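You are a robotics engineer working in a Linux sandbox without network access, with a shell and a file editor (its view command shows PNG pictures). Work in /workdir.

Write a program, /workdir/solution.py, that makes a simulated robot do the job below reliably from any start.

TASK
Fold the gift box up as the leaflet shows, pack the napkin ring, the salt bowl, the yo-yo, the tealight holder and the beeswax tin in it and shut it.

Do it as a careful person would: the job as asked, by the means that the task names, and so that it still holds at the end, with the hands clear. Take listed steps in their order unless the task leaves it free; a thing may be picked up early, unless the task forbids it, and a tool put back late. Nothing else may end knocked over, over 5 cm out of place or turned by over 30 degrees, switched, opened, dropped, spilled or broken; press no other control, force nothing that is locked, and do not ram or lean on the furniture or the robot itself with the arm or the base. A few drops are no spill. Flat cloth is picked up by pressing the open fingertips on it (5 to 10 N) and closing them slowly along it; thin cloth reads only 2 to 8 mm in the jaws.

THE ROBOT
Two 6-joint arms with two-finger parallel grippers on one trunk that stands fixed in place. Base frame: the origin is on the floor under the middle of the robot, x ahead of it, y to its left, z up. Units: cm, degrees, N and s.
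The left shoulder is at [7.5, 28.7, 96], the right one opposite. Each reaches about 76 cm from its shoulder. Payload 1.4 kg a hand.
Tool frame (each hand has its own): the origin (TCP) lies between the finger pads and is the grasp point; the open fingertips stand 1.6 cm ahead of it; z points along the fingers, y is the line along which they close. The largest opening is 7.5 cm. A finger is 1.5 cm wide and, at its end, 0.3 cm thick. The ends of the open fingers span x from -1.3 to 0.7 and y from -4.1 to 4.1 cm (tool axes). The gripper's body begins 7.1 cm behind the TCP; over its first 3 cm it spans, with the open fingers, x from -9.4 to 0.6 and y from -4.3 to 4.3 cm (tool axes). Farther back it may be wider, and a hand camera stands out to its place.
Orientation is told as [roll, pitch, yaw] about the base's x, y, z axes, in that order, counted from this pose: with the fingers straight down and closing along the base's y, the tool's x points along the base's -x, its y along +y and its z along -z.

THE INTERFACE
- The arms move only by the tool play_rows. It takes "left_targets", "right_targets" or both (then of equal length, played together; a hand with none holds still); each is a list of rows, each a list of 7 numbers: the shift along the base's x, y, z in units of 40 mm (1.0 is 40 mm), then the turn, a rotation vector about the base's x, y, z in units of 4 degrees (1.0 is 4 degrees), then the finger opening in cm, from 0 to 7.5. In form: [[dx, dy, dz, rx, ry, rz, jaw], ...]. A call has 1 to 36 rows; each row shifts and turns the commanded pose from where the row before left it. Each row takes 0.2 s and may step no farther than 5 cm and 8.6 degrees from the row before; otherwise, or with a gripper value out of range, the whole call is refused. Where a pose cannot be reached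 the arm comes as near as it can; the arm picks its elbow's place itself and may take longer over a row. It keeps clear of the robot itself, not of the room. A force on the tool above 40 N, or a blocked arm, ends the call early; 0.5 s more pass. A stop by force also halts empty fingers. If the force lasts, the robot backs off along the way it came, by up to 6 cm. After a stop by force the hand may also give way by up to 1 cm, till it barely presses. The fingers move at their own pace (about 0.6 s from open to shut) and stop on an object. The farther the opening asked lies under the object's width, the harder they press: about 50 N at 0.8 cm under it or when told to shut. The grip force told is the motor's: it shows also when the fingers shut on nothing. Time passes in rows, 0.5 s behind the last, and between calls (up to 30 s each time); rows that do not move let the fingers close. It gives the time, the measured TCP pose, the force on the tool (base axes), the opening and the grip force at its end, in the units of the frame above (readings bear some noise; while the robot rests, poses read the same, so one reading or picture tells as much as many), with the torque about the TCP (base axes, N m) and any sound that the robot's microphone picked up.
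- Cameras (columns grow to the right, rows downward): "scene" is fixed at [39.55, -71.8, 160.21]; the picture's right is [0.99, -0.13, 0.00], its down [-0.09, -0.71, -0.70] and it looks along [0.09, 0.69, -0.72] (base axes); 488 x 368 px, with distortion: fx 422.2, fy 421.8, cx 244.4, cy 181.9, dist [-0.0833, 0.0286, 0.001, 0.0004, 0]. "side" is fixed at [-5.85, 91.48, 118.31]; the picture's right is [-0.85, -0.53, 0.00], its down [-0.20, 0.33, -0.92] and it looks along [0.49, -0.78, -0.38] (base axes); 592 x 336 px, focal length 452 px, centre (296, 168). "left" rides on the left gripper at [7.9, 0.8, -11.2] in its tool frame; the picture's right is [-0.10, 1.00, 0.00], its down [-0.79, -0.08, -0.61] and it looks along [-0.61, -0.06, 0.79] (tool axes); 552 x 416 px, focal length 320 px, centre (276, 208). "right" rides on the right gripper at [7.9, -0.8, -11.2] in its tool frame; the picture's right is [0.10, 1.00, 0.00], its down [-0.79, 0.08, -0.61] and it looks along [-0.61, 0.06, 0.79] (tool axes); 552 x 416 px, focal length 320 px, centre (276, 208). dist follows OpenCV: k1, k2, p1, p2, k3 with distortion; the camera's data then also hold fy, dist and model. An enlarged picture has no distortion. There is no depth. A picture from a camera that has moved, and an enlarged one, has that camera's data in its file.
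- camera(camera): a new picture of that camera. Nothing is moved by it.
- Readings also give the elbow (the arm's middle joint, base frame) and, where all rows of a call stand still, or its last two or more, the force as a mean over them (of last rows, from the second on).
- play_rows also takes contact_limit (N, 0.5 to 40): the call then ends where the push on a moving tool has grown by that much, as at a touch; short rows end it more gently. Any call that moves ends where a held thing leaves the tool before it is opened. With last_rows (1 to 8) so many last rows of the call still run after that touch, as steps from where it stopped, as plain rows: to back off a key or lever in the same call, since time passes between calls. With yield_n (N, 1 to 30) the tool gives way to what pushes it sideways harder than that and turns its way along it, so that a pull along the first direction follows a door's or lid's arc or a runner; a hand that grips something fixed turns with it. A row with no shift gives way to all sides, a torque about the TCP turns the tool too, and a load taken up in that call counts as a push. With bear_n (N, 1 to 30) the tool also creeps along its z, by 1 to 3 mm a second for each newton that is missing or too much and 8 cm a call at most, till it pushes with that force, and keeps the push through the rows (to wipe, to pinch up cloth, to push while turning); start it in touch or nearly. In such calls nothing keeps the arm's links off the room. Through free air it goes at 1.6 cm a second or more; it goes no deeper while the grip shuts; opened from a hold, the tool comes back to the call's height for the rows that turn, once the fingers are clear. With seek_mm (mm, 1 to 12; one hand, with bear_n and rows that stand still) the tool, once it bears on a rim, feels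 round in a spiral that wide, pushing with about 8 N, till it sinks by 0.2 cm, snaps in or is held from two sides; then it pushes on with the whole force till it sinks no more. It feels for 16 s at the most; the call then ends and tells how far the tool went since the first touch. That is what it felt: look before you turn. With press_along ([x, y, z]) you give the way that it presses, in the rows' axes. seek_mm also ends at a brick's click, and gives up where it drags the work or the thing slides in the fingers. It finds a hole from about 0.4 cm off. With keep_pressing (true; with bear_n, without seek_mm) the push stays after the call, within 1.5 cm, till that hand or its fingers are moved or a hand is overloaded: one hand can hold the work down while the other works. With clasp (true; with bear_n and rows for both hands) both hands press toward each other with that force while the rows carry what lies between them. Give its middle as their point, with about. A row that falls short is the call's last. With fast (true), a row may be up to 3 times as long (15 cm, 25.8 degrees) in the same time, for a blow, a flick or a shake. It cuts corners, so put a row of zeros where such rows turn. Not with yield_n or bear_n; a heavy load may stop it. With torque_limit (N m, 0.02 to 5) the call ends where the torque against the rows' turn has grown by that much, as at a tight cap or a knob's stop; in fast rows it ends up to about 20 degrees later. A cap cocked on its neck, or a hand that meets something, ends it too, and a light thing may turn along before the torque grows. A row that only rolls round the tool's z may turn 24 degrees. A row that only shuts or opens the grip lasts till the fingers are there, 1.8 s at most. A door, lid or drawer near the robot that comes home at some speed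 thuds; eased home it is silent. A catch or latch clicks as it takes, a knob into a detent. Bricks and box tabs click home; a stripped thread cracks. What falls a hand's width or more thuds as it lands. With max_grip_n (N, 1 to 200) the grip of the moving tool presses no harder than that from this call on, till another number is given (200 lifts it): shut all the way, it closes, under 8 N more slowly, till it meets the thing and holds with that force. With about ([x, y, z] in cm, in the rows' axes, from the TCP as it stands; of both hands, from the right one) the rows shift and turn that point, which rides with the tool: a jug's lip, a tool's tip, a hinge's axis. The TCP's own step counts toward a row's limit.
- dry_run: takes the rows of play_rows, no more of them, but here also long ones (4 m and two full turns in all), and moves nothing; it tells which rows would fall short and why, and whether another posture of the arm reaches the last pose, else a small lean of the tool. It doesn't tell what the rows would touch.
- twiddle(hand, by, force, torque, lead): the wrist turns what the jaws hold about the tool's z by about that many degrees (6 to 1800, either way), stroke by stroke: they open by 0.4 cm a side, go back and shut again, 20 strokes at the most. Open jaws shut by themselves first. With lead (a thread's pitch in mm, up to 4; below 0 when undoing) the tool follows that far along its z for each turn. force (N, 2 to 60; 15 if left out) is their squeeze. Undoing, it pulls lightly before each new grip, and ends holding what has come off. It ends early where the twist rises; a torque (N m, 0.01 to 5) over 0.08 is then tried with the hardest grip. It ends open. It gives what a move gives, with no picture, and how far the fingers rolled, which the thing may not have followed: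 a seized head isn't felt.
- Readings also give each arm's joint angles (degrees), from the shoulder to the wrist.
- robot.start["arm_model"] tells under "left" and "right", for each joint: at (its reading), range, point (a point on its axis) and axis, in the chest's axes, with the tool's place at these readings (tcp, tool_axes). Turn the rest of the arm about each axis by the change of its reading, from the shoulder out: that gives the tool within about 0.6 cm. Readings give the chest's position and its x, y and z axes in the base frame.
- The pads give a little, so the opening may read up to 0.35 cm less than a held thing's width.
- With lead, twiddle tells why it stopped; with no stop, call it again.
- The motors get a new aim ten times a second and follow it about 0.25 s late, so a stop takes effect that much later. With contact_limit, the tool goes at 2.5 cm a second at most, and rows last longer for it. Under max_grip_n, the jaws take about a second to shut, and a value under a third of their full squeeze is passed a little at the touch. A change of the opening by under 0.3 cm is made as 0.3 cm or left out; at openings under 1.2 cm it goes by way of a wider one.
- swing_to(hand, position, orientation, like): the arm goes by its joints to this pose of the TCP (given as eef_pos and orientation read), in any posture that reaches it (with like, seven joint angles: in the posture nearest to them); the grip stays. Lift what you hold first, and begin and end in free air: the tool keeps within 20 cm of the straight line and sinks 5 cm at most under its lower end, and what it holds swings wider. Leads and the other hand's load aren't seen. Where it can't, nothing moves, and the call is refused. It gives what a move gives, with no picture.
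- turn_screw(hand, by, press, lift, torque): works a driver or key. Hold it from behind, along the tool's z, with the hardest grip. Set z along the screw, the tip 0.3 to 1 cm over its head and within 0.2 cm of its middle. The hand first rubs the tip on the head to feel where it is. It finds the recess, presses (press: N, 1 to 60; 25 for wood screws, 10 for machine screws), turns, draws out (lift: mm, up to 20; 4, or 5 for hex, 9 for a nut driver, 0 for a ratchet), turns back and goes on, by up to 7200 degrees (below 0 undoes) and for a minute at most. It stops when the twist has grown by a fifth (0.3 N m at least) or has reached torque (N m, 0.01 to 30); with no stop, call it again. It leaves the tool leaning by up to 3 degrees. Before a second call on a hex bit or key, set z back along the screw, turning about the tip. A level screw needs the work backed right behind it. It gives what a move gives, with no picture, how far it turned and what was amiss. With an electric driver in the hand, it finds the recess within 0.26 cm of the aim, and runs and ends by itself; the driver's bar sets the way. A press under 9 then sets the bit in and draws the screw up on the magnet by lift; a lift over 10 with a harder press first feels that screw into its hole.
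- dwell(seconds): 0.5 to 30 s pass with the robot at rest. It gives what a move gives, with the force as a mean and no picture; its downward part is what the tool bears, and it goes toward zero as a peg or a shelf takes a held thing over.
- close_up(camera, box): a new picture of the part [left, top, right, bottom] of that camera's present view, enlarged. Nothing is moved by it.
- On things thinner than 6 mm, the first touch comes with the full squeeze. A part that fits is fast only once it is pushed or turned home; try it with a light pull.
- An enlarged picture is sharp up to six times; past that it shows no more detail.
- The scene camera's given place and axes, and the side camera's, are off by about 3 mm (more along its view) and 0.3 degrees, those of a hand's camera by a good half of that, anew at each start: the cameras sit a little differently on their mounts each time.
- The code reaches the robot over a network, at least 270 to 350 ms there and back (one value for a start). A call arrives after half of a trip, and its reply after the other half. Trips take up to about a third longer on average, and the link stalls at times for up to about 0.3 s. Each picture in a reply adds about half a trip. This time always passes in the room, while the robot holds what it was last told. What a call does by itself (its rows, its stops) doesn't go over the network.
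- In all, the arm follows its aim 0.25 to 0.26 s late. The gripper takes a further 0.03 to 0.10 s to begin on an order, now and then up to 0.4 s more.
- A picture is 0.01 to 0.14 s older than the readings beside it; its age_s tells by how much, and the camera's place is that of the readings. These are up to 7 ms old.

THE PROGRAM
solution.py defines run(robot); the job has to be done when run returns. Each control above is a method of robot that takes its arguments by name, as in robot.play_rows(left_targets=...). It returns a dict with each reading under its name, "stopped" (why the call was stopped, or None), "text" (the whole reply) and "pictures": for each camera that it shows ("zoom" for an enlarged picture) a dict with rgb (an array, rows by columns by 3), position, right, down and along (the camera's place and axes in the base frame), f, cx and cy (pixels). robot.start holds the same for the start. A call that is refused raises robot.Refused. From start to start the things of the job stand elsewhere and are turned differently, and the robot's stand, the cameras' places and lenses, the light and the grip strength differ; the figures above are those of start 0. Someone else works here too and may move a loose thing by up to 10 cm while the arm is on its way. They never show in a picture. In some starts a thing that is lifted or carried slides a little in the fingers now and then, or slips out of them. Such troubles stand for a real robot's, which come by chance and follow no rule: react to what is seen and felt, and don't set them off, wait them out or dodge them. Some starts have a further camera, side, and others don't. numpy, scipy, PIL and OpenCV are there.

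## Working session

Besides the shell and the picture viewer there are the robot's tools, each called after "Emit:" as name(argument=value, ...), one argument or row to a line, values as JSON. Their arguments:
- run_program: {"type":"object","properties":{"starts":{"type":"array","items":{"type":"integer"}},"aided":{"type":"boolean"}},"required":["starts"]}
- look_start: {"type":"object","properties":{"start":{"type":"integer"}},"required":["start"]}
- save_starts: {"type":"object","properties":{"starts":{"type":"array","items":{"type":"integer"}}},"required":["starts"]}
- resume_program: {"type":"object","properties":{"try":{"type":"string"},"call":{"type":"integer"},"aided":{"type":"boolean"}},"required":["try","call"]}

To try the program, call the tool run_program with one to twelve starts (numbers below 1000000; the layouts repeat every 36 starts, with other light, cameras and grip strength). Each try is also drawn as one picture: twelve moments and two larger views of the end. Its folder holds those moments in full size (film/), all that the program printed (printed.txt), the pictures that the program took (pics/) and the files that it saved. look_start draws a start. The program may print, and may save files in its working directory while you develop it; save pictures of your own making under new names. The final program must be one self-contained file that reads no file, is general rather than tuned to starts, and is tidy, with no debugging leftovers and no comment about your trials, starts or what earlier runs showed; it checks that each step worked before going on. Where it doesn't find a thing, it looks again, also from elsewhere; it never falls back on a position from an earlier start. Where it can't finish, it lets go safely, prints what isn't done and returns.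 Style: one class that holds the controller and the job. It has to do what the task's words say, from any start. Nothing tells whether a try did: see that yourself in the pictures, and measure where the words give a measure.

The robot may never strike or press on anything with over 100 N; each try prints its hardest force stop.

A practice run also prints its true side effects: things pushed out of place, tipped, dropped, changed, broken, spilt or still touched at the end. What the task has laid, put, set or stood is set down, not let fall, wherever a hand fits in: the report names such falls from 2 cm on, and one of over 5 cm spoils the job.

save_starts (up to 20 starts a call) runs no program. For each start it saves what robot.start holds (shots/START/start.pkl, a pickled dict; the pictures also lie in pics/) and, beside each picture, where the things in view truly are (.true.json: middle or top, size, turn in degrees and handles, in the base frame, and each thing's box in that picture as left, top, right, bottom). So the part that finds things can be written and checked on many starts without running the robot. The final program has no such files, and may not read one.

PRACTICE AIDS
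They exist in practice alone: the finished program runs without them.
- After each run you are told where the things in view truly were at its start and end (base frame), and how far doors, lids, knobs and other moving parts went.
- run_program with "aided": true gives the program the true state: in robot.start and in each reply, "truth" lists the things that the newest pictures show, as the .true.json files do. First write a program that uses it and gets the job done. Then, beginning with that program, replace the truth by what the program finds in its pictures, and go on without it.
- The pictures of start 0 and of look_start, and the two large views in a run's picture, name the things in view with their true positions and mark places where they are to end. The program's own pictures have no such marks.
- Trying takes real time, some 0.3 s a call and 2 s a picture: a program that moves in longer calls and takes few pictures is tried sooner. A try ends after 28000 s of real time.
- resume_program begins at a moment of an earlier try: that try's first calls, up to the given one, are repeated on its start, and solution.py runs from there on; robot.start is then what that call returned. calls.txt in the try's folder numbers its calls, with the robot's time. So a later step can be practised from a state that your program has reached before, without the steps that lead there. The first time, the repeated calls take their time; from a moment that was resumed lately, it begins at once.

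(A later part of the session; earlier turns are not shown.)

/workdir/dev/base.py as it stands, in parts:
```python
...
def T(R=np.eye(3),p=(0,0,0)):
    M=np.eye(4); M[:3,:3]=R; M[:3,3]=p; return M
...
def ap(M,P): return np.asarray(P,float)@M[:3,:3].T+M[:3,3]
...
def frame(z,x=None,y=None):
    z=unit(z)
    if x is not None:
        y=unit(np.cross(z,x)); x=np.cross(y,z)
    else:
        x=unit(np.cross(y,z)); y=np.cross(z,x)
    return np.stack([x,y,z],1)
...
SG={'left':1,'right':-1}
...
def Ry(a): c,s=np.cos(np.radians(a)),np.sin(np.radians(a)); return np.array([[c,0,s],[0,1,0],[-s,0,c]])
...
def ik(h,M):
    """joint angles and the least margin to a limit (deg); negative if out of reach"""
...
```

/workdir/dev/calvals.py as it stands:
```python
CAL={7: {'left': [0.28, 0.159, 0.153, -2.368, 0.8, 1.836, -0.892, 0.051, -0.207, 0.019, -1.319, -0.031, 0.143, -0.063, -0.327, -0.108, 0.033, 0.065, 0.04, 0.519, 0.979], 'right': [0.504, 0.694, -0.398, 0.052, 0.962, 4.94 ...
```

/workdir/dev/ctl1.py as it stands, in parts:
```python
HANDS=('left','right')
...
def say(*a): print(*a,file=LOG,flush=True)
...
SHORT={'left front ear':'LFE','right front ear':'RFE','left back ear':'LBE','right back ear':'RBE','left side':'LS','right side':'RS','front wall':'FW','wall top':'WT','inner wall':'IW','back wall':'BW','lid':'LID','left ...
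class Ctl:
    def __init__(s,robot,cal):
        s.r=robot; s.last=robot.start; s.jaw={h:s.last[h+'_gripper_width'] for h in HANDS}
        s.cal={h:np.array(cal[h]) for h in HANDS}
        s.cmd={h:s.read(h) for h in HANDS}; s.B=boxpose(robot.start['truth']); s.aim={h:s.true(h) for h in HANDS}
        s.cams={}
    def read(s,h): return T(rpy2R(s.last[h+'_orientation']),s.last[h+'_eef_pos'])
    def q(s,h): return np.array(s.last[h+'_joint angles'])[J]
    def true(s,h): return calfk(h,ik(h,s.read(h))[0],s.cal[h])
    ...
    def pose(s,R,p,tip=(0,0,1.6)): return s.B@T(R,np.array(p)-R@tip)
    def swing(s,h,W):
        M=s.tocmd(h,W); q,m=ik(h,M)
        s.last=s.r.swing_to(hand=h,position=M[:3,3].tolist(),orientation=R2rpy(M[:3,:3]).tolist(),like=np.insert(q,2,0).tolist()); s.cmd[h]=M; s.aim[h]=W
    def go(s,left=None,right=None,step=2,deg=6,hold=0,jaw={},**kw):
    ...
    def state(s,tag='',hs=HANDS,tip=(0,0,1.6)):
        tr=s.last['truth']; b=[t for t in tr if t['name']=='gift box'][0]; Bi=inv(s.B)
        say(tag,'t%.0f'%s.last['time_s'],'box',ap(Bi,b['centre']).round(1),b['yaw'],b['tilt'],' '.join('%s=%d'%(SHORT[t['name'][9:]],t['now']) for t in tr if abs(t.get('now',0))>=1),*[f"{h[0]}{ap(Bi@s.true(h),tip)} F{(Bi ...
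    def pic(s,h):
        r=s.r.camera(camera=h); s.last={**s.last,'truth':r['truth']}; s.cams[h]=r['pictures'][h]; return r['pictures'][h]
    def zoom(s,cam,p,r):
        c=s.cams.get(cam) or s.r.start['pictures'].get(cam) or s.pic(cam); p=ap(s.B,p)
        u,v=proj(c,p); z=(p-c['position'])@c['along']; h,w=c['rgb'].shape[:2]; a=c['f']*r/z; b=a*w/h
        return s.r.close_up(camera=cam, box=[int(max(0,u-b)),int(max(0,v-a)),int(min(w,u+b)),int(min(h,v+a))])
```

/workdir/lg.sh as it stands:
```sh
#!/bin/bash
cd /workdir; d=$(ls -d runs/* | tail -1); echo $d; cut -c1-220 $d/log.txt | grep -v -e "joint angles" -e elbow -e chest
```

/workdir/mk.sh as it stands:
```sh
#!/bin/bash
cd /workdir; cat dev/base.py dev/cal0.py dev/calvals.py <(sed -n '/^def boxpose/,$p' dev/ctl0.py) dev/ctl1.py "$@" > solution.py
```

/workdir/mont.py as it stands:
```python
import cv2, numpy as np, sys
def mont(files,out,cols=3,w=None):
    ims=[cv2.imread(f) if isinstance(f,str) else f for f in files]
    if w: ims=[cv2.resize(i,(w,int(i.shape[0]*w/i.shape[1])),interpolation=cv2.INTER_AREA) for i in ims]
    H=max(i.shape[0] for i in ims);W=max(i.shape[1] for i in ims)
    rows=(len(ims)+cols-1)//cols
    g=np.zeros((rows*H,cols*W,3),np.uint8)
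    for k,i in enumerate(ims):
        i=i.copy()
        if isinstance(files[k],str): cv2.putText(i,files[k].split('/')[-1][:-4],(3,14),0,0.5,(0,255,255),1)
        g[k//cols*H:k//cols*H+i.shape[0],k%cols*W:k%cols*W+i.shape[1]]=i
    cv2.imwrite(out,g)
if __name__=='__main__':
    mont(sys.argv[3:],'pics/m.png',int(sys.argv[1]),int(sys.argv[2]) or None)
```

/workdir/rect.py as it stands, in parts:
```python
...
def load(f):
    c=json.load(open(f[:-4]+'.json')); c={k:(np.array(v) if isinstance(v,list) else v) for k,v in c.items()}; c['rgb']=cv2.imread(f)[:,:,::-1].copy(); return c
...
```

```bash
cd /workdir; ./lg.sh
```

```text
runs/008_start7
above t5 box [-0.   0.   0.1] 23.0 0  l[-15.67   4.87   1.19] F[ 0.3 -1.5  0.1] r[ 2.11 -4.93  1.52] F[ 0.4  0.2 -0.4]
z0.6 t6 box [-0.   0.   0.1] 23.0 0  l[-15.68   4.91   0.71] F[-0.5  0.4 -0.1] r[ 2.09 -4.92  1.07] F[-0.5  0.1  0.5]
z0.3 t8 box [-0.   0.   0.1] 23.0 0  l[-15.64   4.9    0.47] F[-0.5  0.1  0.1] r[ 2.13 -4.89  0.81] F[-0.5  0.1  0.7]
z0.0 t10 box [-0.   0.   0.1] 23.0 0  l[-15.65   4.86   0.25] F[-0.8  0.7  3.2] r[ 2.17 -4.92  0.6 ] F[ 0.2 -0.4 -0.3]
z-0.3 t11 box [ 0.  -0.   0.1] 23.0 0  l[-15.65   4.86   0.24] F[-2.2  0.1  4.8] r[ 2.17 -4.89  0.56] F[-0.8 -0.1  1.8]
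z-0.6 t13 box [0.1 0.1 0.1] 23.0 0  l[-15.65   4.86   0.24] F[-1.6 -0.1  5.1] r[ 2.32 -4.91  0.6 ] F[1.  0.5 1.2]
z-1.0 t14 box [0.2 0.  0.1] 24.0 0  l[-15.65   4.86   0.24] F[-2.5 -0.7  5.3] r[ 2.51 -4.81  0.51] F[-0.1 -0.3  2.5]
x-14.8 t16 box [0.2 0.  0.1] 24.0 0  l[-15.6    4.85   0.24] F[-3.7  0.1  3.2]
x-14.4 t17 box [0.2 0.  0.1] 24.0 0  l[-15.57   4.84   0.23] F[-5.4  0.3  6.6]
x-14.0 t18 box [0.2 0.  0.1] 24.0 0  l[-15.53   4.84   0.22] F[-5.7  0.8  7.6]
x-13.6 t19 box [0.2 0.  0.1] 24.0 0  l[-15.3    4.78   0.21] F[-5.7 -0.1  6.7]
x-13.2 t21 box [0.2 0.  0.1] 24.0 0  l[-15.27   4.77   0.2 ] F[-7.9  0.2  8.4]
z0.3 t22 box [0.3 0.1 0.1] 24.0 0  l[-13.9    5.04   0.44] F[-1.5  0.4  1.7]
z0.6 t23 box [0.3 0.1 0.1] 24.0 0  l[-13.9    5.04   0.45] F[-0.9 -0.7  0.5]
z1.0 t24 box [0.3 0.1 0.1] 24.0 0  l[-13.72   5.07   0.54] F[ 0.4 -0.1 -0.4]
z1.5 t26 box [0.3 0.1 0.1] 24.0 0  l[-13.53   5.03   1.17] F[-0.8  0.7 -0.6]
in -12.0 t27 box [0.3 0.1 0.1] 24.0 0  l[-12.37   5.25   2.66] F[-0.8  0.  -0.7]
  out t29 box [0.3 0.1 0.1] 24.0 0 
in -10.5 t31 box [0.3 0.1 0.1] 24.0 0  l[-10.58   5.2    2.58] F[ 0.  -1.  -0.6]
  out t33 box [0.3 0.1 0.1] 24.0 0 
in -9.5 t35 box [0.3 0.1 0.1] 24.0 0  l[-9.67  5.24  2.7 ] F[-0.3 -0.4 -1.2]
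  out t37 box [0.3 0.1 0.1] 24.0 0 
in -8.5 t39 box [0.3 0.1 0.1] 24.0 0  l[-8.59  5.24  2.68] F[ 0.7 -0.5 -0.5]
  out t41 box [0.3 0.1 0.1] 24.0 0 
in -7.5 t44 box [0.3 0.1 0.1] 24.0 0  l[-8.45  5.26  2.37] F[ 0.6 -0.4 -0.5]
  out t46 box [0.3 0.1 0.1] 24.0 0 
in -6.5 t49 box [0.3 0.1 0.1] 24.0 0  l[-8.25  5.31  2.21] F[ 0.3 -0.5  0. ]
  out t52 box [0.3 0.1 0.1] 24.0 0 
wait t54 box [0.3 0.1 0.1] 24.0 0 
wait t65 box [0.3 0.1 0.1] 24.0 0 
wait t96 box [0.3 0.1 0.1] 24.0 0 
time_s: 96.1
left_eef_pos: [25.99, 5.89, 75.97]
left_orientation: [19.6, -3.2, -70.0]
left_contact_force: [-0.6, -0.2, -0.2]
left_mean force: [0.04, 0.15, 0.25]
left_ft_torque: [0.02, -0.03, 0.01]
left_gripper_width: 0.0
left_gripper_force: 35.9
right_eef_pos: [47.34, 4.43, 76.46]
right_orientation: [-22.5, -25.0, 127.2]
right_contact_force: [-2.0, -1.4, 5.2]
right_mean force: [-1.38, -0.96, 4.39]
right_ft_torque: [-0.06, 0.03, 0.01]
right_gripper_width: 0.0
right_gripper_force: 42.8
```

```bash
cd /workdir; d=runs/008_start7; ls $d/film $d/pics/*.png | tr '\n' ' '; python3 mont.py 2 0 $d/film/05* $d/film/06* $(ls $d/pics/*zoom.png|head -1) $(ls $d/pics/*left.png | tail -1)
```

```text
runs/008_start7/pics/000_left.png runs/008_start7/pics/000_right.png runs/008_start7/pics/000_scene.png runs/008_start7/pics/000_side.png runs/008_start7/pics/012_left.png runs/008_start7/pics/024_zoom.png runs/008_start7/pics/047_zoom.png  runs/008_start7/film: 00_0s.png 01_5s.png 02_11s.png 03_17s.png 04_23s.png 05_29s.png 06_41s.png 07_49s.png 08_54s.png 09_65s.png 10_96s.png 11_97s.png 
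```

View /workdir/pics/m.png

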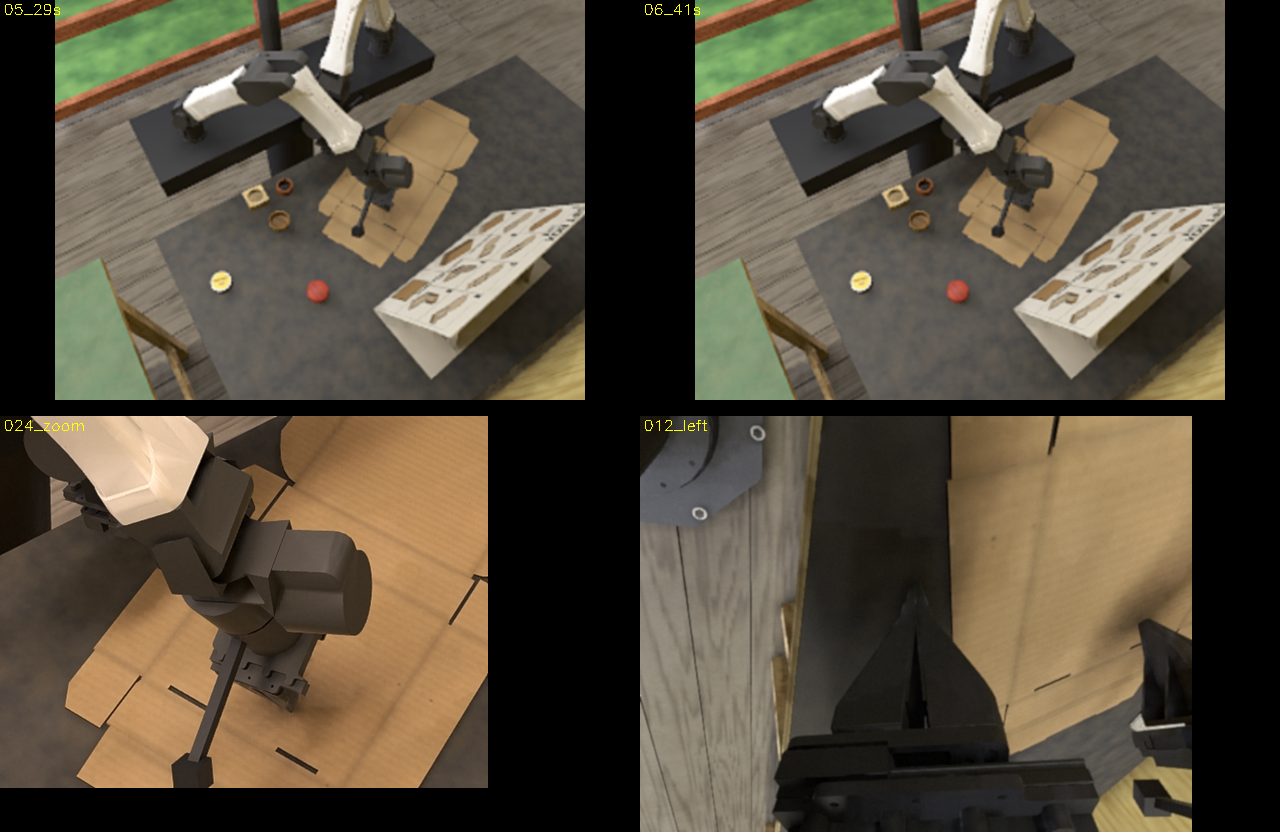

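```bash
cd /workdir; cat > dev/e3.py <<'E'
def run(robot):
    s=Ctl(robot,CAL[7])
    Rr=frame((0.0,0.45,-1),x=(0.3,-1,0)); Rl=frame((0,0,-1),x=(0,1,0))  # tool y = +box x
    s.swing('left',s.pose(Rl,(-11,5,10))); s.swing('right',s.pose(Rr,(-8,-20,4)))
    w=7.5; xi=-7.1
    P=lambda roll,xi,z,w: s.pose(Ry(roll)@Rl,(xi,5,z),(0,w/2,1.6))
    s.go(left=P(-2,xi,1,w),hold=2); s.state('above',['left'],(0,w/2,1.6))
    s.go(left=P(-2,xi,-1.2,w),hold=1); s.state('press',['left'],(0,w/2,1.6)); s.zoom('right',(-11,5,2),4)
    for w,roll in ((6.5,-2),(6.2,3),(5.9,10),(5.6,20),(5.3,30),(5,40)):
        s.go(left=P(roll,min(xi,-14+w),-1.2,w),jaw={'left':w},hold=1,deg=4); s.state('w%.1f'%w,['left'],(0,w/2,1.6)); say(s.last['left_gripper_width'],s.last['left_gripper_force']); s.zoom('right',(-11,5,2),4)
    s.go(left=P(roll,-8,1,7.5),jaw={'left':7.5},hold=1); s.state('open',[])
    s.go(left=P(0,-8,5,7.5),hold=1); s.state('up',[]); s.zoom('right',(-11,5,2),4)
E
./mk.sh dev/e3.py; python3 mock.py 7
```

```text
    s.swing('left',s.pose(Rl,(-11,5,10))); s.swing('right',s.pose(Rr,(-8,-20,4)))
                                           ~~~~~~~^^^^^^^^^^^^^^^^^^^^^^^^^^^^^^^
  File "/workdir/solution.py", line 107, in swing
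    s.last=s.r.swing_to(hand=h,position=M[:3,3].tolist(),orientation=R2rpy(M[:3,:3]).tolist(),like=np.insert(q,2,0).tolist()); s.cmd[h]=M; s.aim[h]=W
           ~~~~~~~~~~~~^^^^^^^^^^^^^^^^^^^^^^^^^^^^^^^^^^^^^^^^^^^^^^^^^^^^^^^^^^^^^^^^^^^^^^^^^^^^^^^^^^^^^^^^^^^^^^^^^^^^^^
  File "/workdir/mock.py", line 14, in swing_to
    if m<0: raise s.Refused(f'swing {hand} {q} {m}')
            ^^^^^^^^^^^^^^^^^^^^^^^^^^^^^^^^^^^^^^^^
Mock.Refused: swing right [  18.07   38.36   96.5    47.37   64.31 -118.42] -0.4243408476604884
```

```bash
cd /workdir; sed -i 's/x=(0.3,-1,0)/x=(0.1,-1,0)/; s/(-8,-20,4)/(-11,-12,3)/; s/0.0,0.45,-1/0,0.7,-1/' dev/e3.py; ./mk.sh dev/e3.py; python3 mock.py 7
```

```text
mock ok 20 calls
```

Emit:
run_program(
  starts=[7],
  aided=true,
)

```text
start 7: the program crashed; ended at 3 s after 3 calls; force stops 0; side effects: none; picture: runs/009_start7/film.png
truly, at the start (base frame, cm): gift box middle [42.7, 7.7, 74.1], turned 23.0 degrees; napkin ring middle [27.1, -15.5, 75.2], turned 51.0 degrees; gift box inside top [42.7, 7.9, 74.3], turned 23.0 degrees; salt bowl middle [35.4, -21.7, 75.2], turned -157.0 degrees; yo-yo middle [56.1, -23.1, 75.2], turned 11.0 degrees; tealight holder middle [25.9, -23.5, 75.2], turned -94.0 degrees; beeswax tin middle [42.2, -41.3, 75.0], turned 75.0 degrees; gift box left side middle [32.1, 3.1, 74.1], turned to 0.0 degrees (shut 90.0, open 0.0); gift box left front ear middle [37.0, -8.1, 74.1], turned to -0.0 degrees (shut 90.0, open 0.0); gift box left back ear middle [27.3, 14.2, 74.1], turned to 0.0 degrees (shut 90.0, open 0.0); gift box front wall middle [47.6, -3.4, 74.1], turned to -0.0 degrees (shut 90.0, open 0.0); gift box back wall middle [37.9, 18.8, 74.1], turned to -0.0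 degrees (shut 90.0, open 0.0); gift box wall top middle [48.7, -6.0, 74.1], turned to -0.0 degrees (shut 90.0, open 0.0); gift box inner wall middle [49.8, -8.5, 74.1], turned to 0.0 degrees (shut 90.0, open 0.0); gift box left lid wing middle [23.5, 25.6, 74.1], turned to 0.0 degrees (shut 90.0, open 0.0); gift box right side middle [53.4, 12.3, 74.1], turned to 0.0 degrees (shut 90.0, open 0.0)
truly, at the end (base frame, cm): gift box middle [42.7, 7.7, 74.1], turned 23.0 degrees; napkin ring middle [27.1, -15.5, 75.2], turned 51.0 degrees; gift box inside top [42.7, 7.9, 74.3], turned 23.0 degrees; salt bowl middle [35.4, -21.7, 75.2], turned -157.0 degrees; yo-yo middle [56.1, -23.1, 75.2], turned 11.0 degrees; tealight holder middle [25.9, -23.5, 75.2], turned -94.0 degrees; beeswax tin middle [42.2, -41.3, 75.0], turned 75.0 degrees; gift box left front ear middle [37.0, -8.1, 74.1], turned to -0.0 degrees (shut 90.0, open 0.0); gift box front wall middle [47.6, -3.4, 74.1], turned to -0.0 degrees (shut 90.0, open 0.0); gift box wall top middle [48.7, -6.0, 74.1], turned to -0.0 degrees (shut 90.0, open 0.0); gift box left side middle [32.1, 3.1, 74.1], turned to 0.0 degrees (shut 90.0, open 0.0); gift box inner wall middle [49.8, -8.5, 74.1], turned to 0.0 degrees (shut 90.0, open 0.0); gift box left back ear middle [27.3, 14.2, 74.1], turned to 0.0 degrees (shut 90.0, open 0.0); gift box back wall middle [37.9, 18.8, 74.1], turned to -0.0 degrees (shut 90.0, open 0.0); gift box left lid wing middle [23.5, 25.6, 74.1], turned to 0.0 degrees (shut 90.0, open 0.0); gift box right front ear middle [58.3, 1.1, 74.1], turned to -0.0 degrees (shut 90.0, open 0.0)
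truly, parts that move: gift box left side turns from 90 (shut) to 0 (open) degrees: 0 at the start, 0 to 0 on the way, 0 at the end; gift box left front ear turns from 90 (shut) to 0 (open) degrees: -0 at the start, -0 to -0 on the way, -0 at the end; gift box left back ear turns from 90 (shut) to 0 (open) degrees: 0 at the start, 0 to 0 on the way, 0 at the end; gift box front wall turns from 90 (shut) to 0 (open) degrees: -0 at the start, -0 to -0 on the way, -0 at the end; gift box back wall turns from 90 (shut) to 0 (open) degrees: -0 at the start, -0 to -0 on the way, -0 at the end; gift box wall top turns from 90 (shut) to 0 (open) degrees: -0 at the start, -0 to -0 on the way, -0 at the end; gift box inner wall turns from 90 (shut) to 0 (open) degrees: 0 at the start, 0 to 0 on the way, 0 at the end; gift box left lid wing turns from 90 (shut) to 0 (open) degrees: 0 at the start, 0 to 0 on the way, 0 at the end
Traceback (most recent call last):
  File "solution.py", line 141, in run
    s.go(left=P(-2,xi,1,w),hold=2); s.state('above',['left'],(0,w/2,1.6))
    ~~~~^^^^^^^^^^^^^^^^^^^^^^^^^^
  File "solution.py", line 122, in go
    s.last=s.r.play_rows(**{h+'_targets':np.array(rows[h][i:i+36]).tolist() for h in W},**kw)
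           ~~~~~~~~~~~~~^^^^^^^^^^^^^^^^^^^^^^^^^^^^^^^^^^^^^^^^^^^^^^^^^^^^^^^^^^^^^^^^^^^^^
Refused: 7.51 is not a number from 0 to 7.5
```

```bash
cd /workdir; ./lg.sh; d=$(ls -d runs/* | tail -1); python3 mont.py 4 400 $d/pics/*zoom.png
```

```text
runs/009_start7[ WARN:0@0.006] global loadsave.cpp:275 findDecoder imread_('runs/009_start7/pics/*zoom.png'): can't open/read file: check file path/integrity
Traceback (most recent call last):
  File "/workdir/mont.py", line 14, in <module>
    mont(sys.argv[3:],'pics/m.png',int(sys.argv[1]),int(sys.argv[2]) or None)
    ~~~~^^^^^^^^^^^^^^^^^^^^^^^^^^^^^^^^^^^^^^^^^^^^^^^^^^^^^^^^^^^^^^^^^^^^^
  File "/workdir/mont.py", line 4, in mont
    if w: ims=[cv2.resize(i,(w,int(i.shape[0]*w/i.shape[1])),interpolation=cv2.INTER_AREA) for i in ims]
                                   ^^^^^^^
AttributeError: 'NoneType' object has no attribute 'shape'
```

View /workdir/pics/m.png

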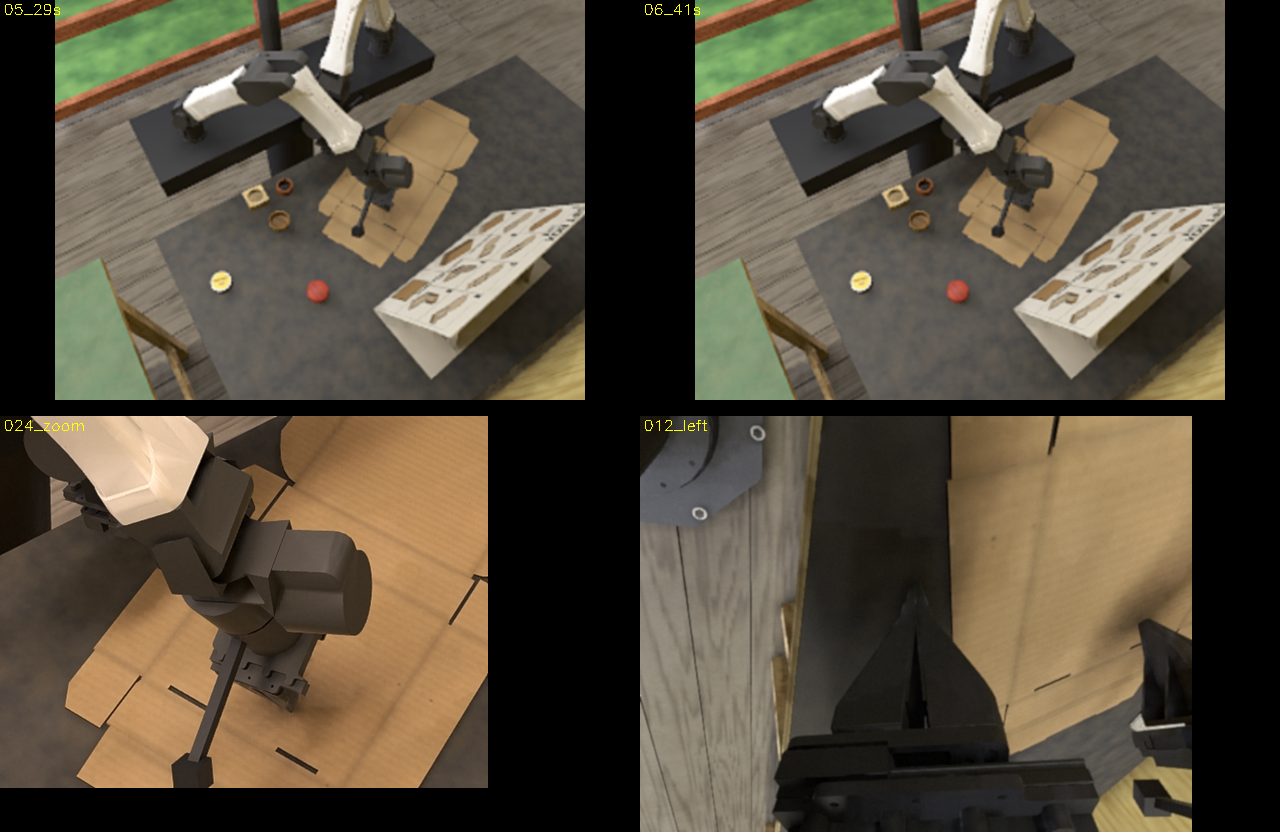

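```bash
cd /workdir; sed -i "s/s.jaw={h:s.last\[h+'_gripper_width'\] for/s.jaw={h:float(np.clip(s.last[h+'_gripper_width'],0,7.5)) for/" dev/ctl1.py; ./mk.sh dev/e3.py; python3 mock.py 7
```

```text
mock ok 20 calls
```

Emit:
run_program(
  starts=[7],
  aided=true,
)

```text
start 7: the program ran to its end; ended at 24 s after 20 calls; force stops 0; side effects: none; picture: runs/010_start7/film.png
truly, at the start (base frame, cm): gift box middle [42.7, 7.7, 74.1], turned 23.0 degrees; napkin ring middle [27.1, -15.5, 75.2], turned 51.0 degrees; gift box inside top [42.7, 7.9, 74.3], turned 23.0 degrees; salt bowl middle [35.4, -21.7, 75.2], turned -157.0 degrees; yo-yo middle [56.1, -23.1, 75.2], turned 11.0 degrees; tealight holder middle [25.9, -23.5, 75.2], turned -94.0 degrees; beeswax tin middle [42.2, -41.3, 75.0], turned 75.0 degrees; gift box left side middle [32.1, 3.1, 74.1], turned to 0.0 degrees (shut 90.0, open 0.0); gift box left front ear middle [37.0, -8.1, 74.1], turned to -0.0 degrees (shut 90.0, open 0.0); gift box left back ear middle [27.3, 14.2, 74.1], turned to 0.0 degrees (shut 90.0, open 0.0); gift box front wall middle [47.6, -3.4, 74.1], turned to -0.0 degrees (shut 90.0, open 0.0); gift box back wall middle [37.9, 18.8, 74.1], turned to -0.0 degrees (shut 90.0, open 0.0); gift box wall top middle [48.7, -6.0, 74.1], turned to -0.0 degrees (shut 90.0, open 0.0); gift box inner wall middle [49.8, -8.5, 74.1], turned to 0.0 degrees (shut 90.0, open 0.0); gift box left lid wing middle [23.5, 25.6, 74.1], turned to 0.0 degrees (shut 90.0, open 0.0); gift box right side middle [53.4, 12.3, 74.1], turned to 0.0 degrees (shut 90.0, open 0.0)
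truly, at the end (base frame, cm): gift box middle [42.8, 7.7, 74.2], turned 23.0 degrees; napkin ring middle [27.1, -15.5, 75.2], turned 51.0 degrees; gift box inside top [42.7, 7.9, 74.3], turned 23.0 degrees; salt bowl middle [35.4, -21.7, 75.2], turned -157.0 degrees; yo-yo middle [56.1, -23.1, 75.2], turned 11.0 degrees; tealight holder middle [25.9, -23.5, 75.2], turned -94.0 degrees; beeswax tin middle [42.2, -41.3, 75.0], turned 75.0 degrees; gift box left front ear middle [37.0, -8.1, 74.2], turned to 0.0 degrees (shut 90.0, open 0.0); gift box left side middle [32.1, 3.1, 74.2], turned to 0.0 degrees (shut 90.0, open 0.0); gift box left back ear middle [27.3, 14.2, 74.2], turned to 0.0 degrees (shut 90.0, open 0.0); gift box front wall middle [47.6, -3.4, 74.2], turned to 0.0 degrees (shut 90.0, open 0.0); gift box wall top middle [48.7, -6.0, 74.2], turned to 0.0 degrees (shut 90.0, open 0.0); gift box inner wall middle [49.8, -8.5, 74.2], turned to 0.0 degrees (shut 90.0, open 0.0); gift box back wall middle [38.0, 18.9, 74.2], turned to 0.0 degrees (shut 90.0, open 0.0); gift box left lid wing middle [23.5, 25.6, 74.2], turned to 0.0 degrees (shut 90.0, open 0.0); gift box right front ear middle [58.3, 1.1, 74.2], turned to 0.0 degrees (shut 90.0, open 0.0)
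truly, parts that move: gift box left side turns from 90 (shut) to 0 (open) degrees: 0 at the start, 0 to 0 on the way, 0 at the end; gift box left front ear turns from 90 (shut) to 0 (open) degrees: -0 at the start, -0 to -0 on the way, 0 at the end; gift box left back ear turns from 90 (shut) to 0 (open) degrees: 0 at the start, 0 to 0 on the way, 0 at the end; gift box front wall turns from 90 (shut) to 0 (open) degrees: -0 at the start, -0 to -0 on the way, 0 at the end; gift box back wall turns from 90 (shut) to 0 (open) degrees: -0 at the start, -0 to -0 on the way, 0 at the end; gift box wall top turns from 90 (shut) to 0 (open) degrees: -0 at the start, -0 to -0 on the way, 0 at the end; gift box inner wall turns from 90 (shut) to 0 (open) degrees: 0 at the start, 0 to 0 on the way, 0 at the end; gift box left lid wing turns from 90 (shut) to 0 (open) degrees: 0 at the start, 0 to 0 on the way, 0 at the end
```

```bash
cd /workdir; ./lg.sh; d=$(ls -d runs/* | tail -1); python3 mont.py 4 400 $d/pics/*zoom.png
```

```text
runs/010_start7
above t5 box [-0.   0.   0.1] 23.0 0  l[-7.07  4.89  1.39] F[ 0.5 -0.8  0.4]
press t6 box [-0.   0.   0.1] 23.0 0  l[-7.08  4.89  1.39] F[-0.3 -0.5  1.6]
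w6.5 t8 box [-0.   0.   0.1] 23.0 0  l[-7.48  5.    1.32] F[0.6 0.7 0.5]
6.51 0.0
w6.2 t10 box [-0.   0.   0.1] 23.0 0  l[-7.77  5.07  1.17] F[ 0.1 -0.6 -0.4]
6.21 0.1
w5.9 t12 box [-0.   0.   0.1] 23.0 0  l[-8.03  5.1   1.28] F[-0.4  0.3  0.7]
5.91 0.0
w5.6 t14 box [-0.   0.   0.1] 23.0 0  l[-8.34  5.07  1.3 ] F[-0.1  0.9 -0.3]
5.59 0.0
w5.3 t16 box [-0.   0.   0.1] 23.0 0  l[-8.72  5.05  1.22] F[-0.2  0.4 -0.3]
5.29 0.1
w5.0 t18 box [-0.   0.   0.1] 23.0 0  l[-9.    5.    1.24] F[-0.5  1.   0.3]
5.0 0.0
open t20 box [ 0.  -0.   0.2] 23.0 0 
up t23 box [ 0.  -0.   0.2] 23.0 0 
```

View /workdir/pics/m.png

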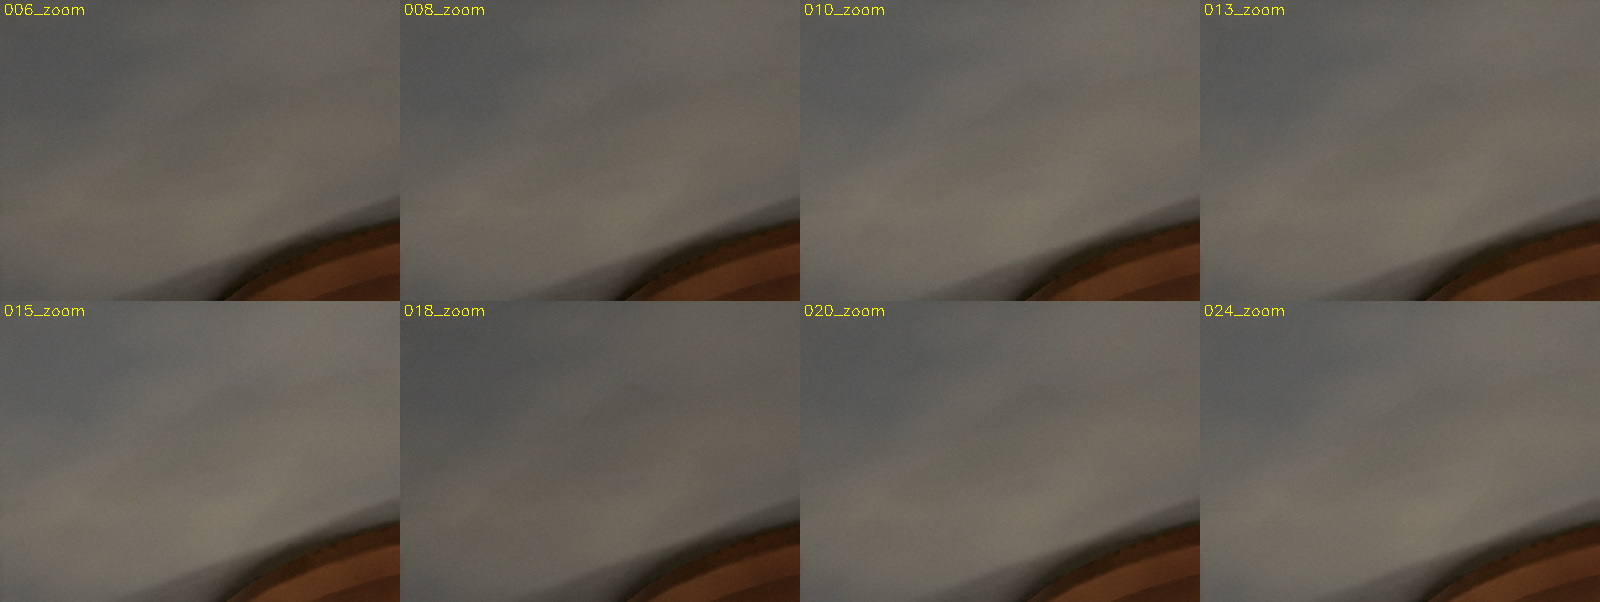

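```bash
cd /workdir; cat runs/010_start7/calls.txt | head -8
```

```text
1 1.3 s swing_to
2 3.0 s swing_to
3 5.2 s play_rows
4 6.3 s play_rows
5 6.7 s close_up
6 8.1 s play_rows
7 8.4 s close_up
8 10.0 s play_rows
```

```bash
cd /workdir; for r in 006 008 010; do cat runs/${r}_start7/pics/000_left.json; echo; cat runs/${r}_start7/pics/000_scene.json | cut -c1-100; echo; done; python3 -c "
import cv2,numpy as np
a=[cv2.imread(f'runs/{r}_start7/pics/000_left.png',0).astype(np.float32) for r in ('006','008','010')]
for b in a[1:]: print(cv2.phaseCorrelate(a[0][:150],b[:150]), np.abs(a[0]-b).mean())
"; python3 mont.py 2 0 runs/010_start7/film/0[37]*
```

```text
{"position": [19.45, 1.86, 109.16], "right": [0.1041, 0.9946, -0.0028], "down": [0.7879, -0.0807, 0.6105], "along": [0.607, -0.0658, -0.792], "f": 319.6, "cx": 276.0, "cy": 208.0, "age_s": 0.08}
{"position": [82.45, -38.8, 170.44], "right": [0.5308, 0.8475, 0.0], "down": [0.729, -0.4566, -0.510

{"position": [19.45, 1.86, 109.16], "right": [0.1041, 0.9946, -0.0028], "down": [0.7879, -0.0807, 0.6105], "along": [0.607, -0.0658, -0.792], "f": 319.6, "cx": 276.0, "cy": 208.0, "age_s": 0.08}
{"position": [82.45, -38.8, 170.44], "right": [0.5308, 0.8475, 0.0], "down": [0.729, -0.4566, -0.510

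{"position": [19.45, 1.86, 109.16], "right": [0.1041, 0.9946, -0.0028], "down": [0.7879, -0.0807, 0.6105], "along": [0.607, -0.0658, -0.792], "f": 319.6, "cx": 276.0, "cy": 208.0, "age_s": 0.08}
{"position": [82.45, -38.8, 170.44], "right": [0.5308, 0.8475, 0.0], "down": [0.729, -0.4566, -0.510

((0.0, 0.0), 0.9999999999868163) 0.0
((0.0, 0.0), 0.9999999999868163) 0.0
```

View /workdir/pics/m.png

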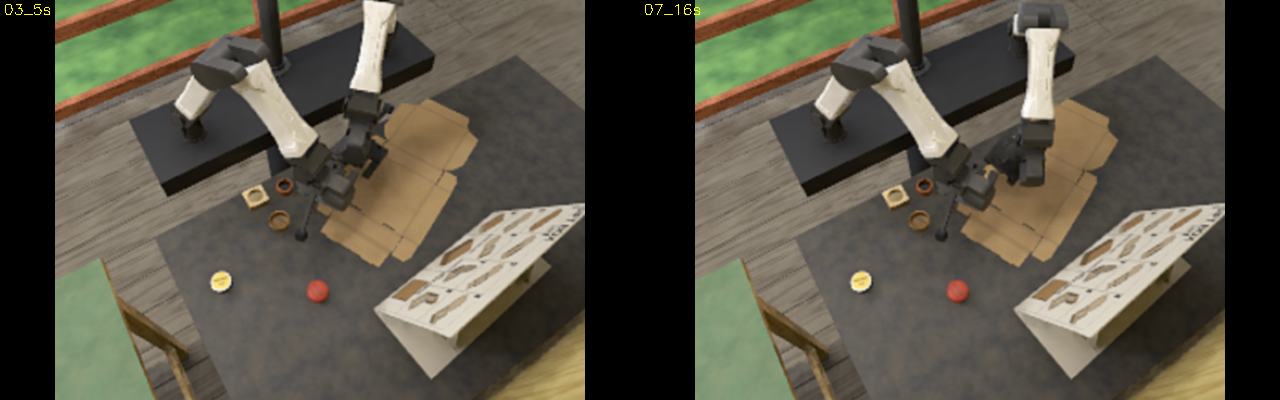

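```bash
cd /workdir; python3 - <<'E'
s=open('dev/ctl1.py').read()
s=s.replace("c=s.cams.get(cam) or s.r.start['pictures'].get(cam) or s.pic(cam); p=ap(s.B,p)","c=s.r.start['pictures'].get(cam) or s.cams.get(cam) or s.pic(cam); p=ap(s.B,p)\n        if cam in HANDS: C=s.true(cam)@MOUNT[cam]; c={**c,'position':C[:3,3],'right':C[:3,0],'down':C[:3,1],'along':C[:3,2]}")
s=s.replace("class Ctl:","MOUNT={h:T(Rot.from_matrix([[-0.097*g,-0.787,-0.61],[0.995,-0.077*g,-0.06*g],[0,-0.612,0.791]]).as_matrix(),(7.95,0.8*g,-11.25)) for h,g in SG.items()}\nclass Ctl:")
open('dev/ctl1.py','w').write(s)
E
cat > dev/e4.py <<'E'
def run(robot):
    s=Ctl(robot,CAL[7])
    Rr=frame((0.0,0.8,-1),x=(0.1,-1,0)); Rl=frame((0,0,-1),x=(0,1,0))  # tool y = +box x
    s.swing('left',s.pose(Rl,(-11,5,10))); s.swing('right',s.pose(Rr,(-8,-20,4)))
    w=7.5; xi=-7.1
    P=lambda roll,xi,z,w: s.pose(Ry(roll)@Rl,(xi,5,z),(0,w/2,1.6))
    for z in (3,2,1,0,-1,-2,-3,-2,-1,0,1,2):
        s.go(left=P(-2,xi,z,w),hold=2); s.state('z%d'%z,['left'],(0,w/2,1.6)); say('    ',s.q('left')-ik('left',s.cmd['left'])[0],s.last['left_ft_torque'],[k for k in s.last if k not in robot.start])
        if z in(3,-3): s.zoom('right',(-11,5,3),5)
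E
./mk.sh dev/e4.py; python3 mock.py 7
```

```text
mock ok 16 calls
```

Emit:
run_program(
  starts=[7],
  aided=true,
)

```text
start 7: the program ran to its end; ended at 22 s after 16 calls; force stops 0; side effects: none; picture: runs/011_start7/film.png
truly, at the start (base frame, cm): gift box middle [42.7, 7.7, 74.1], turned 23.0 degrees; napkin ring middle [27.1, -15.5, 75.2], turned 51.0 degrees; gift box inside top [42.7, 7.9, 74.3], turned 23.0 degrees; salt bowl middle [35.4, -21.7, 75.2], turned -157.0 degrees; yo-yo middle [56.1, -23.1, 75.2], turned 11.0 degrees; tealight holder middle [25.9, -23.5, 75.2], turned -94.0 degrees; beeswax tin middle [42.2, -41.3, 75.0], turned 75.0 degrees; gift box left side middle [32.1, 3.1, 74.1], turned to 0.0 degrees (shut 90.0, open 0.0); gift box left front ear middle [37.0, -8.1, 74.1], turned to -0.0 degrees (shut 90.0, open 0.0); gift box left back ear middle [27.3, 14.2, 74.1], turned to 0.0 degrees (shut 90.0, open 0.0); gift box front wall middle [47.6, -3.4, 74.1], turned to -0.0 degrees (shut 90.0, open 0.0); gift box back wall middle [37.9, 18.8, 74.1], turned to -0.0 degrees (shut 90.0, open 0.0); gift box wall top middle [48.7, -6.0, 74.1], turned to -0.0 degrees (shut 90.0, open 0.0); gift box inner wall middle [49.8, -8.5, 74.1], turned to 0.0 degrees (shut 90.0, open 0.0); gift box left lid wing middle [23.5, 25.6, 74.1], turned to 0.0 degrees (shut 90.0, open 0.0); gift box right side middle [53.4, 12.3, 74.1], turned to 0.0 degrees (shut 90.0, open 0.0)
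truly, at the end (base frame, cm): gift box middle [42.8, 7.7, 74.2], turned 23.0 degrees; napkin ring middle [27.1, -15.5, 75.2], turned 51.0 degrees; gift box inside top [42.7, 7.9, 74.3], turned 23.0 degrees; salt bowl middle [35.4, -21.7, 75.2], turned -157.0 degrees; yo-yo middle [56.1, -23.1, 75.2], turned 11.0 degrees; tealight holder middle [25.9, -23.5, 75.2], turned -94.0 degrees; beeswax tin middle [42.2, -41.3, 75.0], turned 75.0 degrees; gift box left side middle [32.1, 3.1, 74.2], turned to 0.0 degrees (shut 90.0, open 0.0); gift box left back ear middle [27.3, 14.2, 74.2], turned to 0.0 degrees (shut 90.0, open 0.0); gift box inner wall middle [49.8, -8.5, 74.1], turned to -0.0 degrees (shut 90.0, open 0.0); gift box left front ear middle [37.0, -8.1, 74.2], turned to -0.0 degrees (shut 90.0, open 0.0); gift box wall top middle [48.7, -6.0, 74.1], turned to -0.0 degrees (shut 90.0, open 0.0); gift box front wall middle [47.6, -3.4, 74.1], turned to -0.0 degrees (shut 90.0, open 0.0); gift box back wall middle [38.0, 18.8, 74.2], turned to 0.0 degrees (shut 90.0, open 0.0); gift box left lid wing middle [23.5, 25.6, 74.2], turned to 0.0 degrees (shut 90.0, open 0.0); gift box lid middle [33.4, 29.5, 74.2], turned to -0.0 degrees (shut 90.0, open 0.0)
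truly, parts that move: gift box left side turns from 90 (shut) to 0 (open) degrees: 0 at the start, 0 to 0 on the way, 0 at the end; gift box left front ear turns from 90 (shut) to 0 (open) degrees: -0 at the start, -0 to -0 on the way, -0 at the end; gift box left back ear turns from 90 (shut) to 0 (open) degrees: 0 at the start, 0 to 0 on the way, 0 at the end; gift box front wall turns from 90 (shut) to 0 (open) degrees: -0 at the start, -0 to -0 on the way, -0 at the end; gift box back wall turns from 90 (shut) to 0 (open) degrees: -0 at the start, -0 to -0 on the way, 0 at the end; gift box wall top turns from 90 (shut) to 0 (open) degrees: -0 at the start, -0 to -0 on the way, -0 at the end; gift box inner wall turns from 90 (shut) to 0 (open) degrees: 0 at the start, 0 to 0 on the way, -0 at the end; gift box left lid wing turns from 90 (shut) to 0 (open) degrees: 0 at the start, 0 to 0 on the way, 0 at the end
```

```bash
cd /workdir; ./lg.sh | sed "s/.'left_mean force', .left joints allow a turn about the tool's z of.//"; d=$(ls -d runs/* | tail -1); python3 mont.py 2 0 $d/pics/*zoom.png
```

```text
runs/011_start7
z3 t5 box [-0.   0.   0.1] 23.0 0  l[-7.11  4.99  3.18] F[0.2 0.1 0.5]
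     [-0.19 -0.43  0.18  0.11 -0.3  -0.25] [0.01, 0.01, -0.02] ['left_mean force', 'right_mean force', "left joints allow a turn about the tool's z of"]
z2 t7 box [-0.   0.   0.1] 23.0 0  l[-7.04  4.84  2.29] F[ 0.8 -0.1  0.4]
     [-0.11 -0.35 -0.33  0.44 -0.3  -0.17] [0.01, -0.01, -0.03] ['left_mean force', 'right_mean force', "left joints allow a turn about the tool's z of"]
z1 t8 box [-0.   0.   0.1] 23.0 0  l[-7.    4.91  1.21] F[-0.3 -0.9  0.7]
     [-0.24 -0.32 -0.15  0.23 -0.3  -0.2 ] [0.01, 0.01, -0.06] ['left_mean force', 'right_mean force', "left joints allow a turn about the tool's z of"]
z0 t10 box [ 0.  -0.   0.1] 23.0 0  l[-7.    4.86  0.47] F[-0.9  0.2  3.5]
     [-0.16 -0.75 -0.28  0.69 -0.3  -0.22] [0.02, -0.11, 0.03] ['left_mean force', 'right_mean force', "left joints allow a turn about the tool's z of"]
z-1 t11 box [ 0.  -0.   0.1] 23.0 0  l[-6.99  4.88  0.44] F[-1.4 -0.3  7.7]
     [-0.09 -2.12 -0.43  2.31 -0.   -0.15] [0.09, -0.21, -0.02] ['left_mean force', 'right_mean force', "left joints allow a turn about the tool's z of"]
z-2 t13 box [ 0.  -0.   0.1] 23.0 0  l[-6.98  4.89  0.39] F[-1.1  1.9 13.3]
     [-0.01 -3.34 -0.89  4.09  0.3   0.03] [0.01, -0.03, 0.03] ['left_mean force', 'right_mean force', "left joints allow a turn about the tool's z of"]
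z-3 t14 box [ 0.  -0.   0.1] 23.0 0  l[-6.98  4.88  0.36] F[-2.2  2.7 19.2]
     [-0.04 -4.71 -1.27  6.03  0.3   0.  ] [-0.04, -0.11, 0.01] ['left_mean force', 'right_mean force', "left joints allow a turn about the tool's z of"]
z-2 t16 box [ 0.  -0.   0.1] 23.0 0  l[-6.96  4.89  0.39] F[-0.9  0.6 14.4]
     [-0.01 -3.14 -1.19  4.49  0.3   0.03] [-0.08, 0.04, -0.02] ['left_mean force', 'right_mean force', "left joints allow a turn about the tool's z of"]
z-1 t18 box [ 0.  -0.   0.1] 23.0 0  l[-6.93  4.9   0.43] F[-1.4  0.1  7.5]
     [-0.09 -1.72 -1.03  2.81  0.3   0.05] [-0.06, -0.01, 0.03] ['left_mean force', 'right_mean force', "left joints allow a turn about the tool's z of"]
z0 t19 box [ 0.  -0.   0.1] 23.0 0  l[-6.92  4.89  0.44] F[ 0.7 -0.5  1.4]
     [-0.06 -0.25 -0.78  1.19  0.3   0.08] [0.04, -0.02, 0.0] ['left_mean force', 'right_mean force', "left joints allow a turn about the tool's z of"]
z1 t21 box [ 0.  -0.   0.2] 23.0 0  l[-6.93  4.95  0.86] F[ 0.1 -0.2  0.4]
     [-0.04  0.48 -0.45  0.03  0.3   0.  ] [0.04, -0.02, 0.01] ['left_mean force', 'right_mean force', "left joints allow a turn about the tool's z of"]
z2 t22 box [ 0.  -0.   0.2] 23.0 0  l[-6.98  5.1   1.86] F[ 0.  -0.9  0.1]
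     [-0.01  0.25  0.07 -0.26  0.3   0.03] [-0.03, -0.04, 0.01] ['left_mean force', 'right_mean force', "left joints allow a turn about the tool's z of"]
```

View /workdir/pics/m.png

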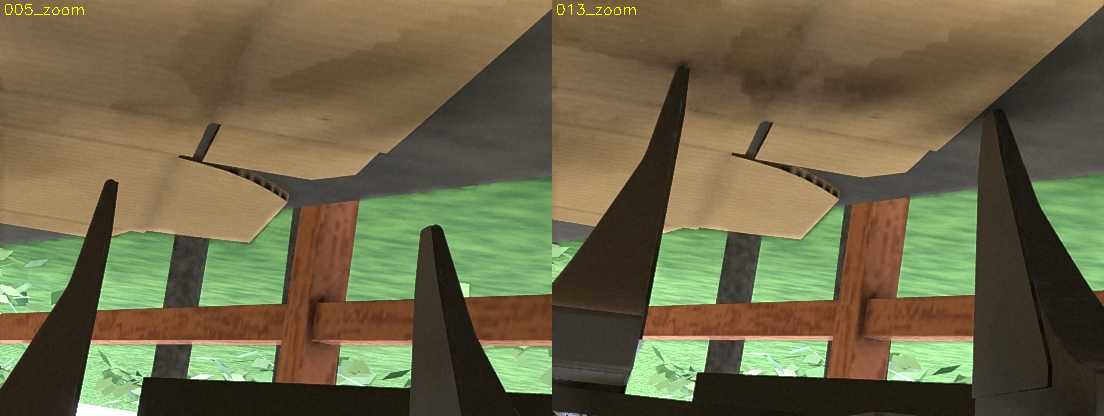

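```bash
cd /workdir; sed -i 's/(-11,-12,3)/(-8,-22,4)/; s/0,0.7,-1/0,0.8,-1/; s/(-11,5,2),4)/(-11,5,2),5)/g' dev/e3.py; ./mk.sh dev/e3.py; python3 mock.py 7; python3 - <<'E'
s=open('/workdir/mont.py').read()
s=s.replace("ims=[cv2.imread(f) if isinstance(f,str) else f for f in files]","ims=[rd(f) if isinstance(f,str) else f for f in files]")
s=s.replace("def mont(","import json,os\ndef rd(f):\n    i=cv2.imread(f); j=f[:-4]+'.json'\n    if os.path.exists(j) and json.load(open(j))['down'][2]>0: i=i[::-1,::-1].copy()\n    return i\ndef mont(",1)
open('/workdir/mont.py','w').write(s)
E
```

```text
    s.swing('left',s.pose(Rl,(-11,5,10))); s.swing('right',s.pose(Rr,(-8,-22,4)))
                                           ~~~~~~~^^^^^^^^^^^^^^^^^^^^^^^^^^^^^^^
  File "/workdir/solution.py", line 108, in swing
    s.last=s.r.swing_to(hand=h,position=M[:3,3].tolist(),orientation=R2rpy(M[:3,:3]).tolist(),like=np.insert(q,2,0).tolist()); s.cmd[h]=M; s.aim[h]=W
           ~~~~~~~~~~~~^^^^^^^^^^^^^^^^^^^^^^^^^^^^^^^^^^^^^^^^^^^^^^^^^^^^^^^^^^^^^^^^^^^^^^^^^^^^^^^^^^^^^^^^^^^^^^^^^^^^^^
  File "/workdir/mock.py", line 14, in swing_to
    if m<0: raise s.Refused(f'swing {hand} {q} {m}')
            ^^^^^^^^^^^^^^^^^^^^^^^^^^^^^^^^^^^^^^^^
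Mock.Refused: swing right [   9.47   45.53   87.59   57.59   51.2  -119.27] -1.2700472488374004
```

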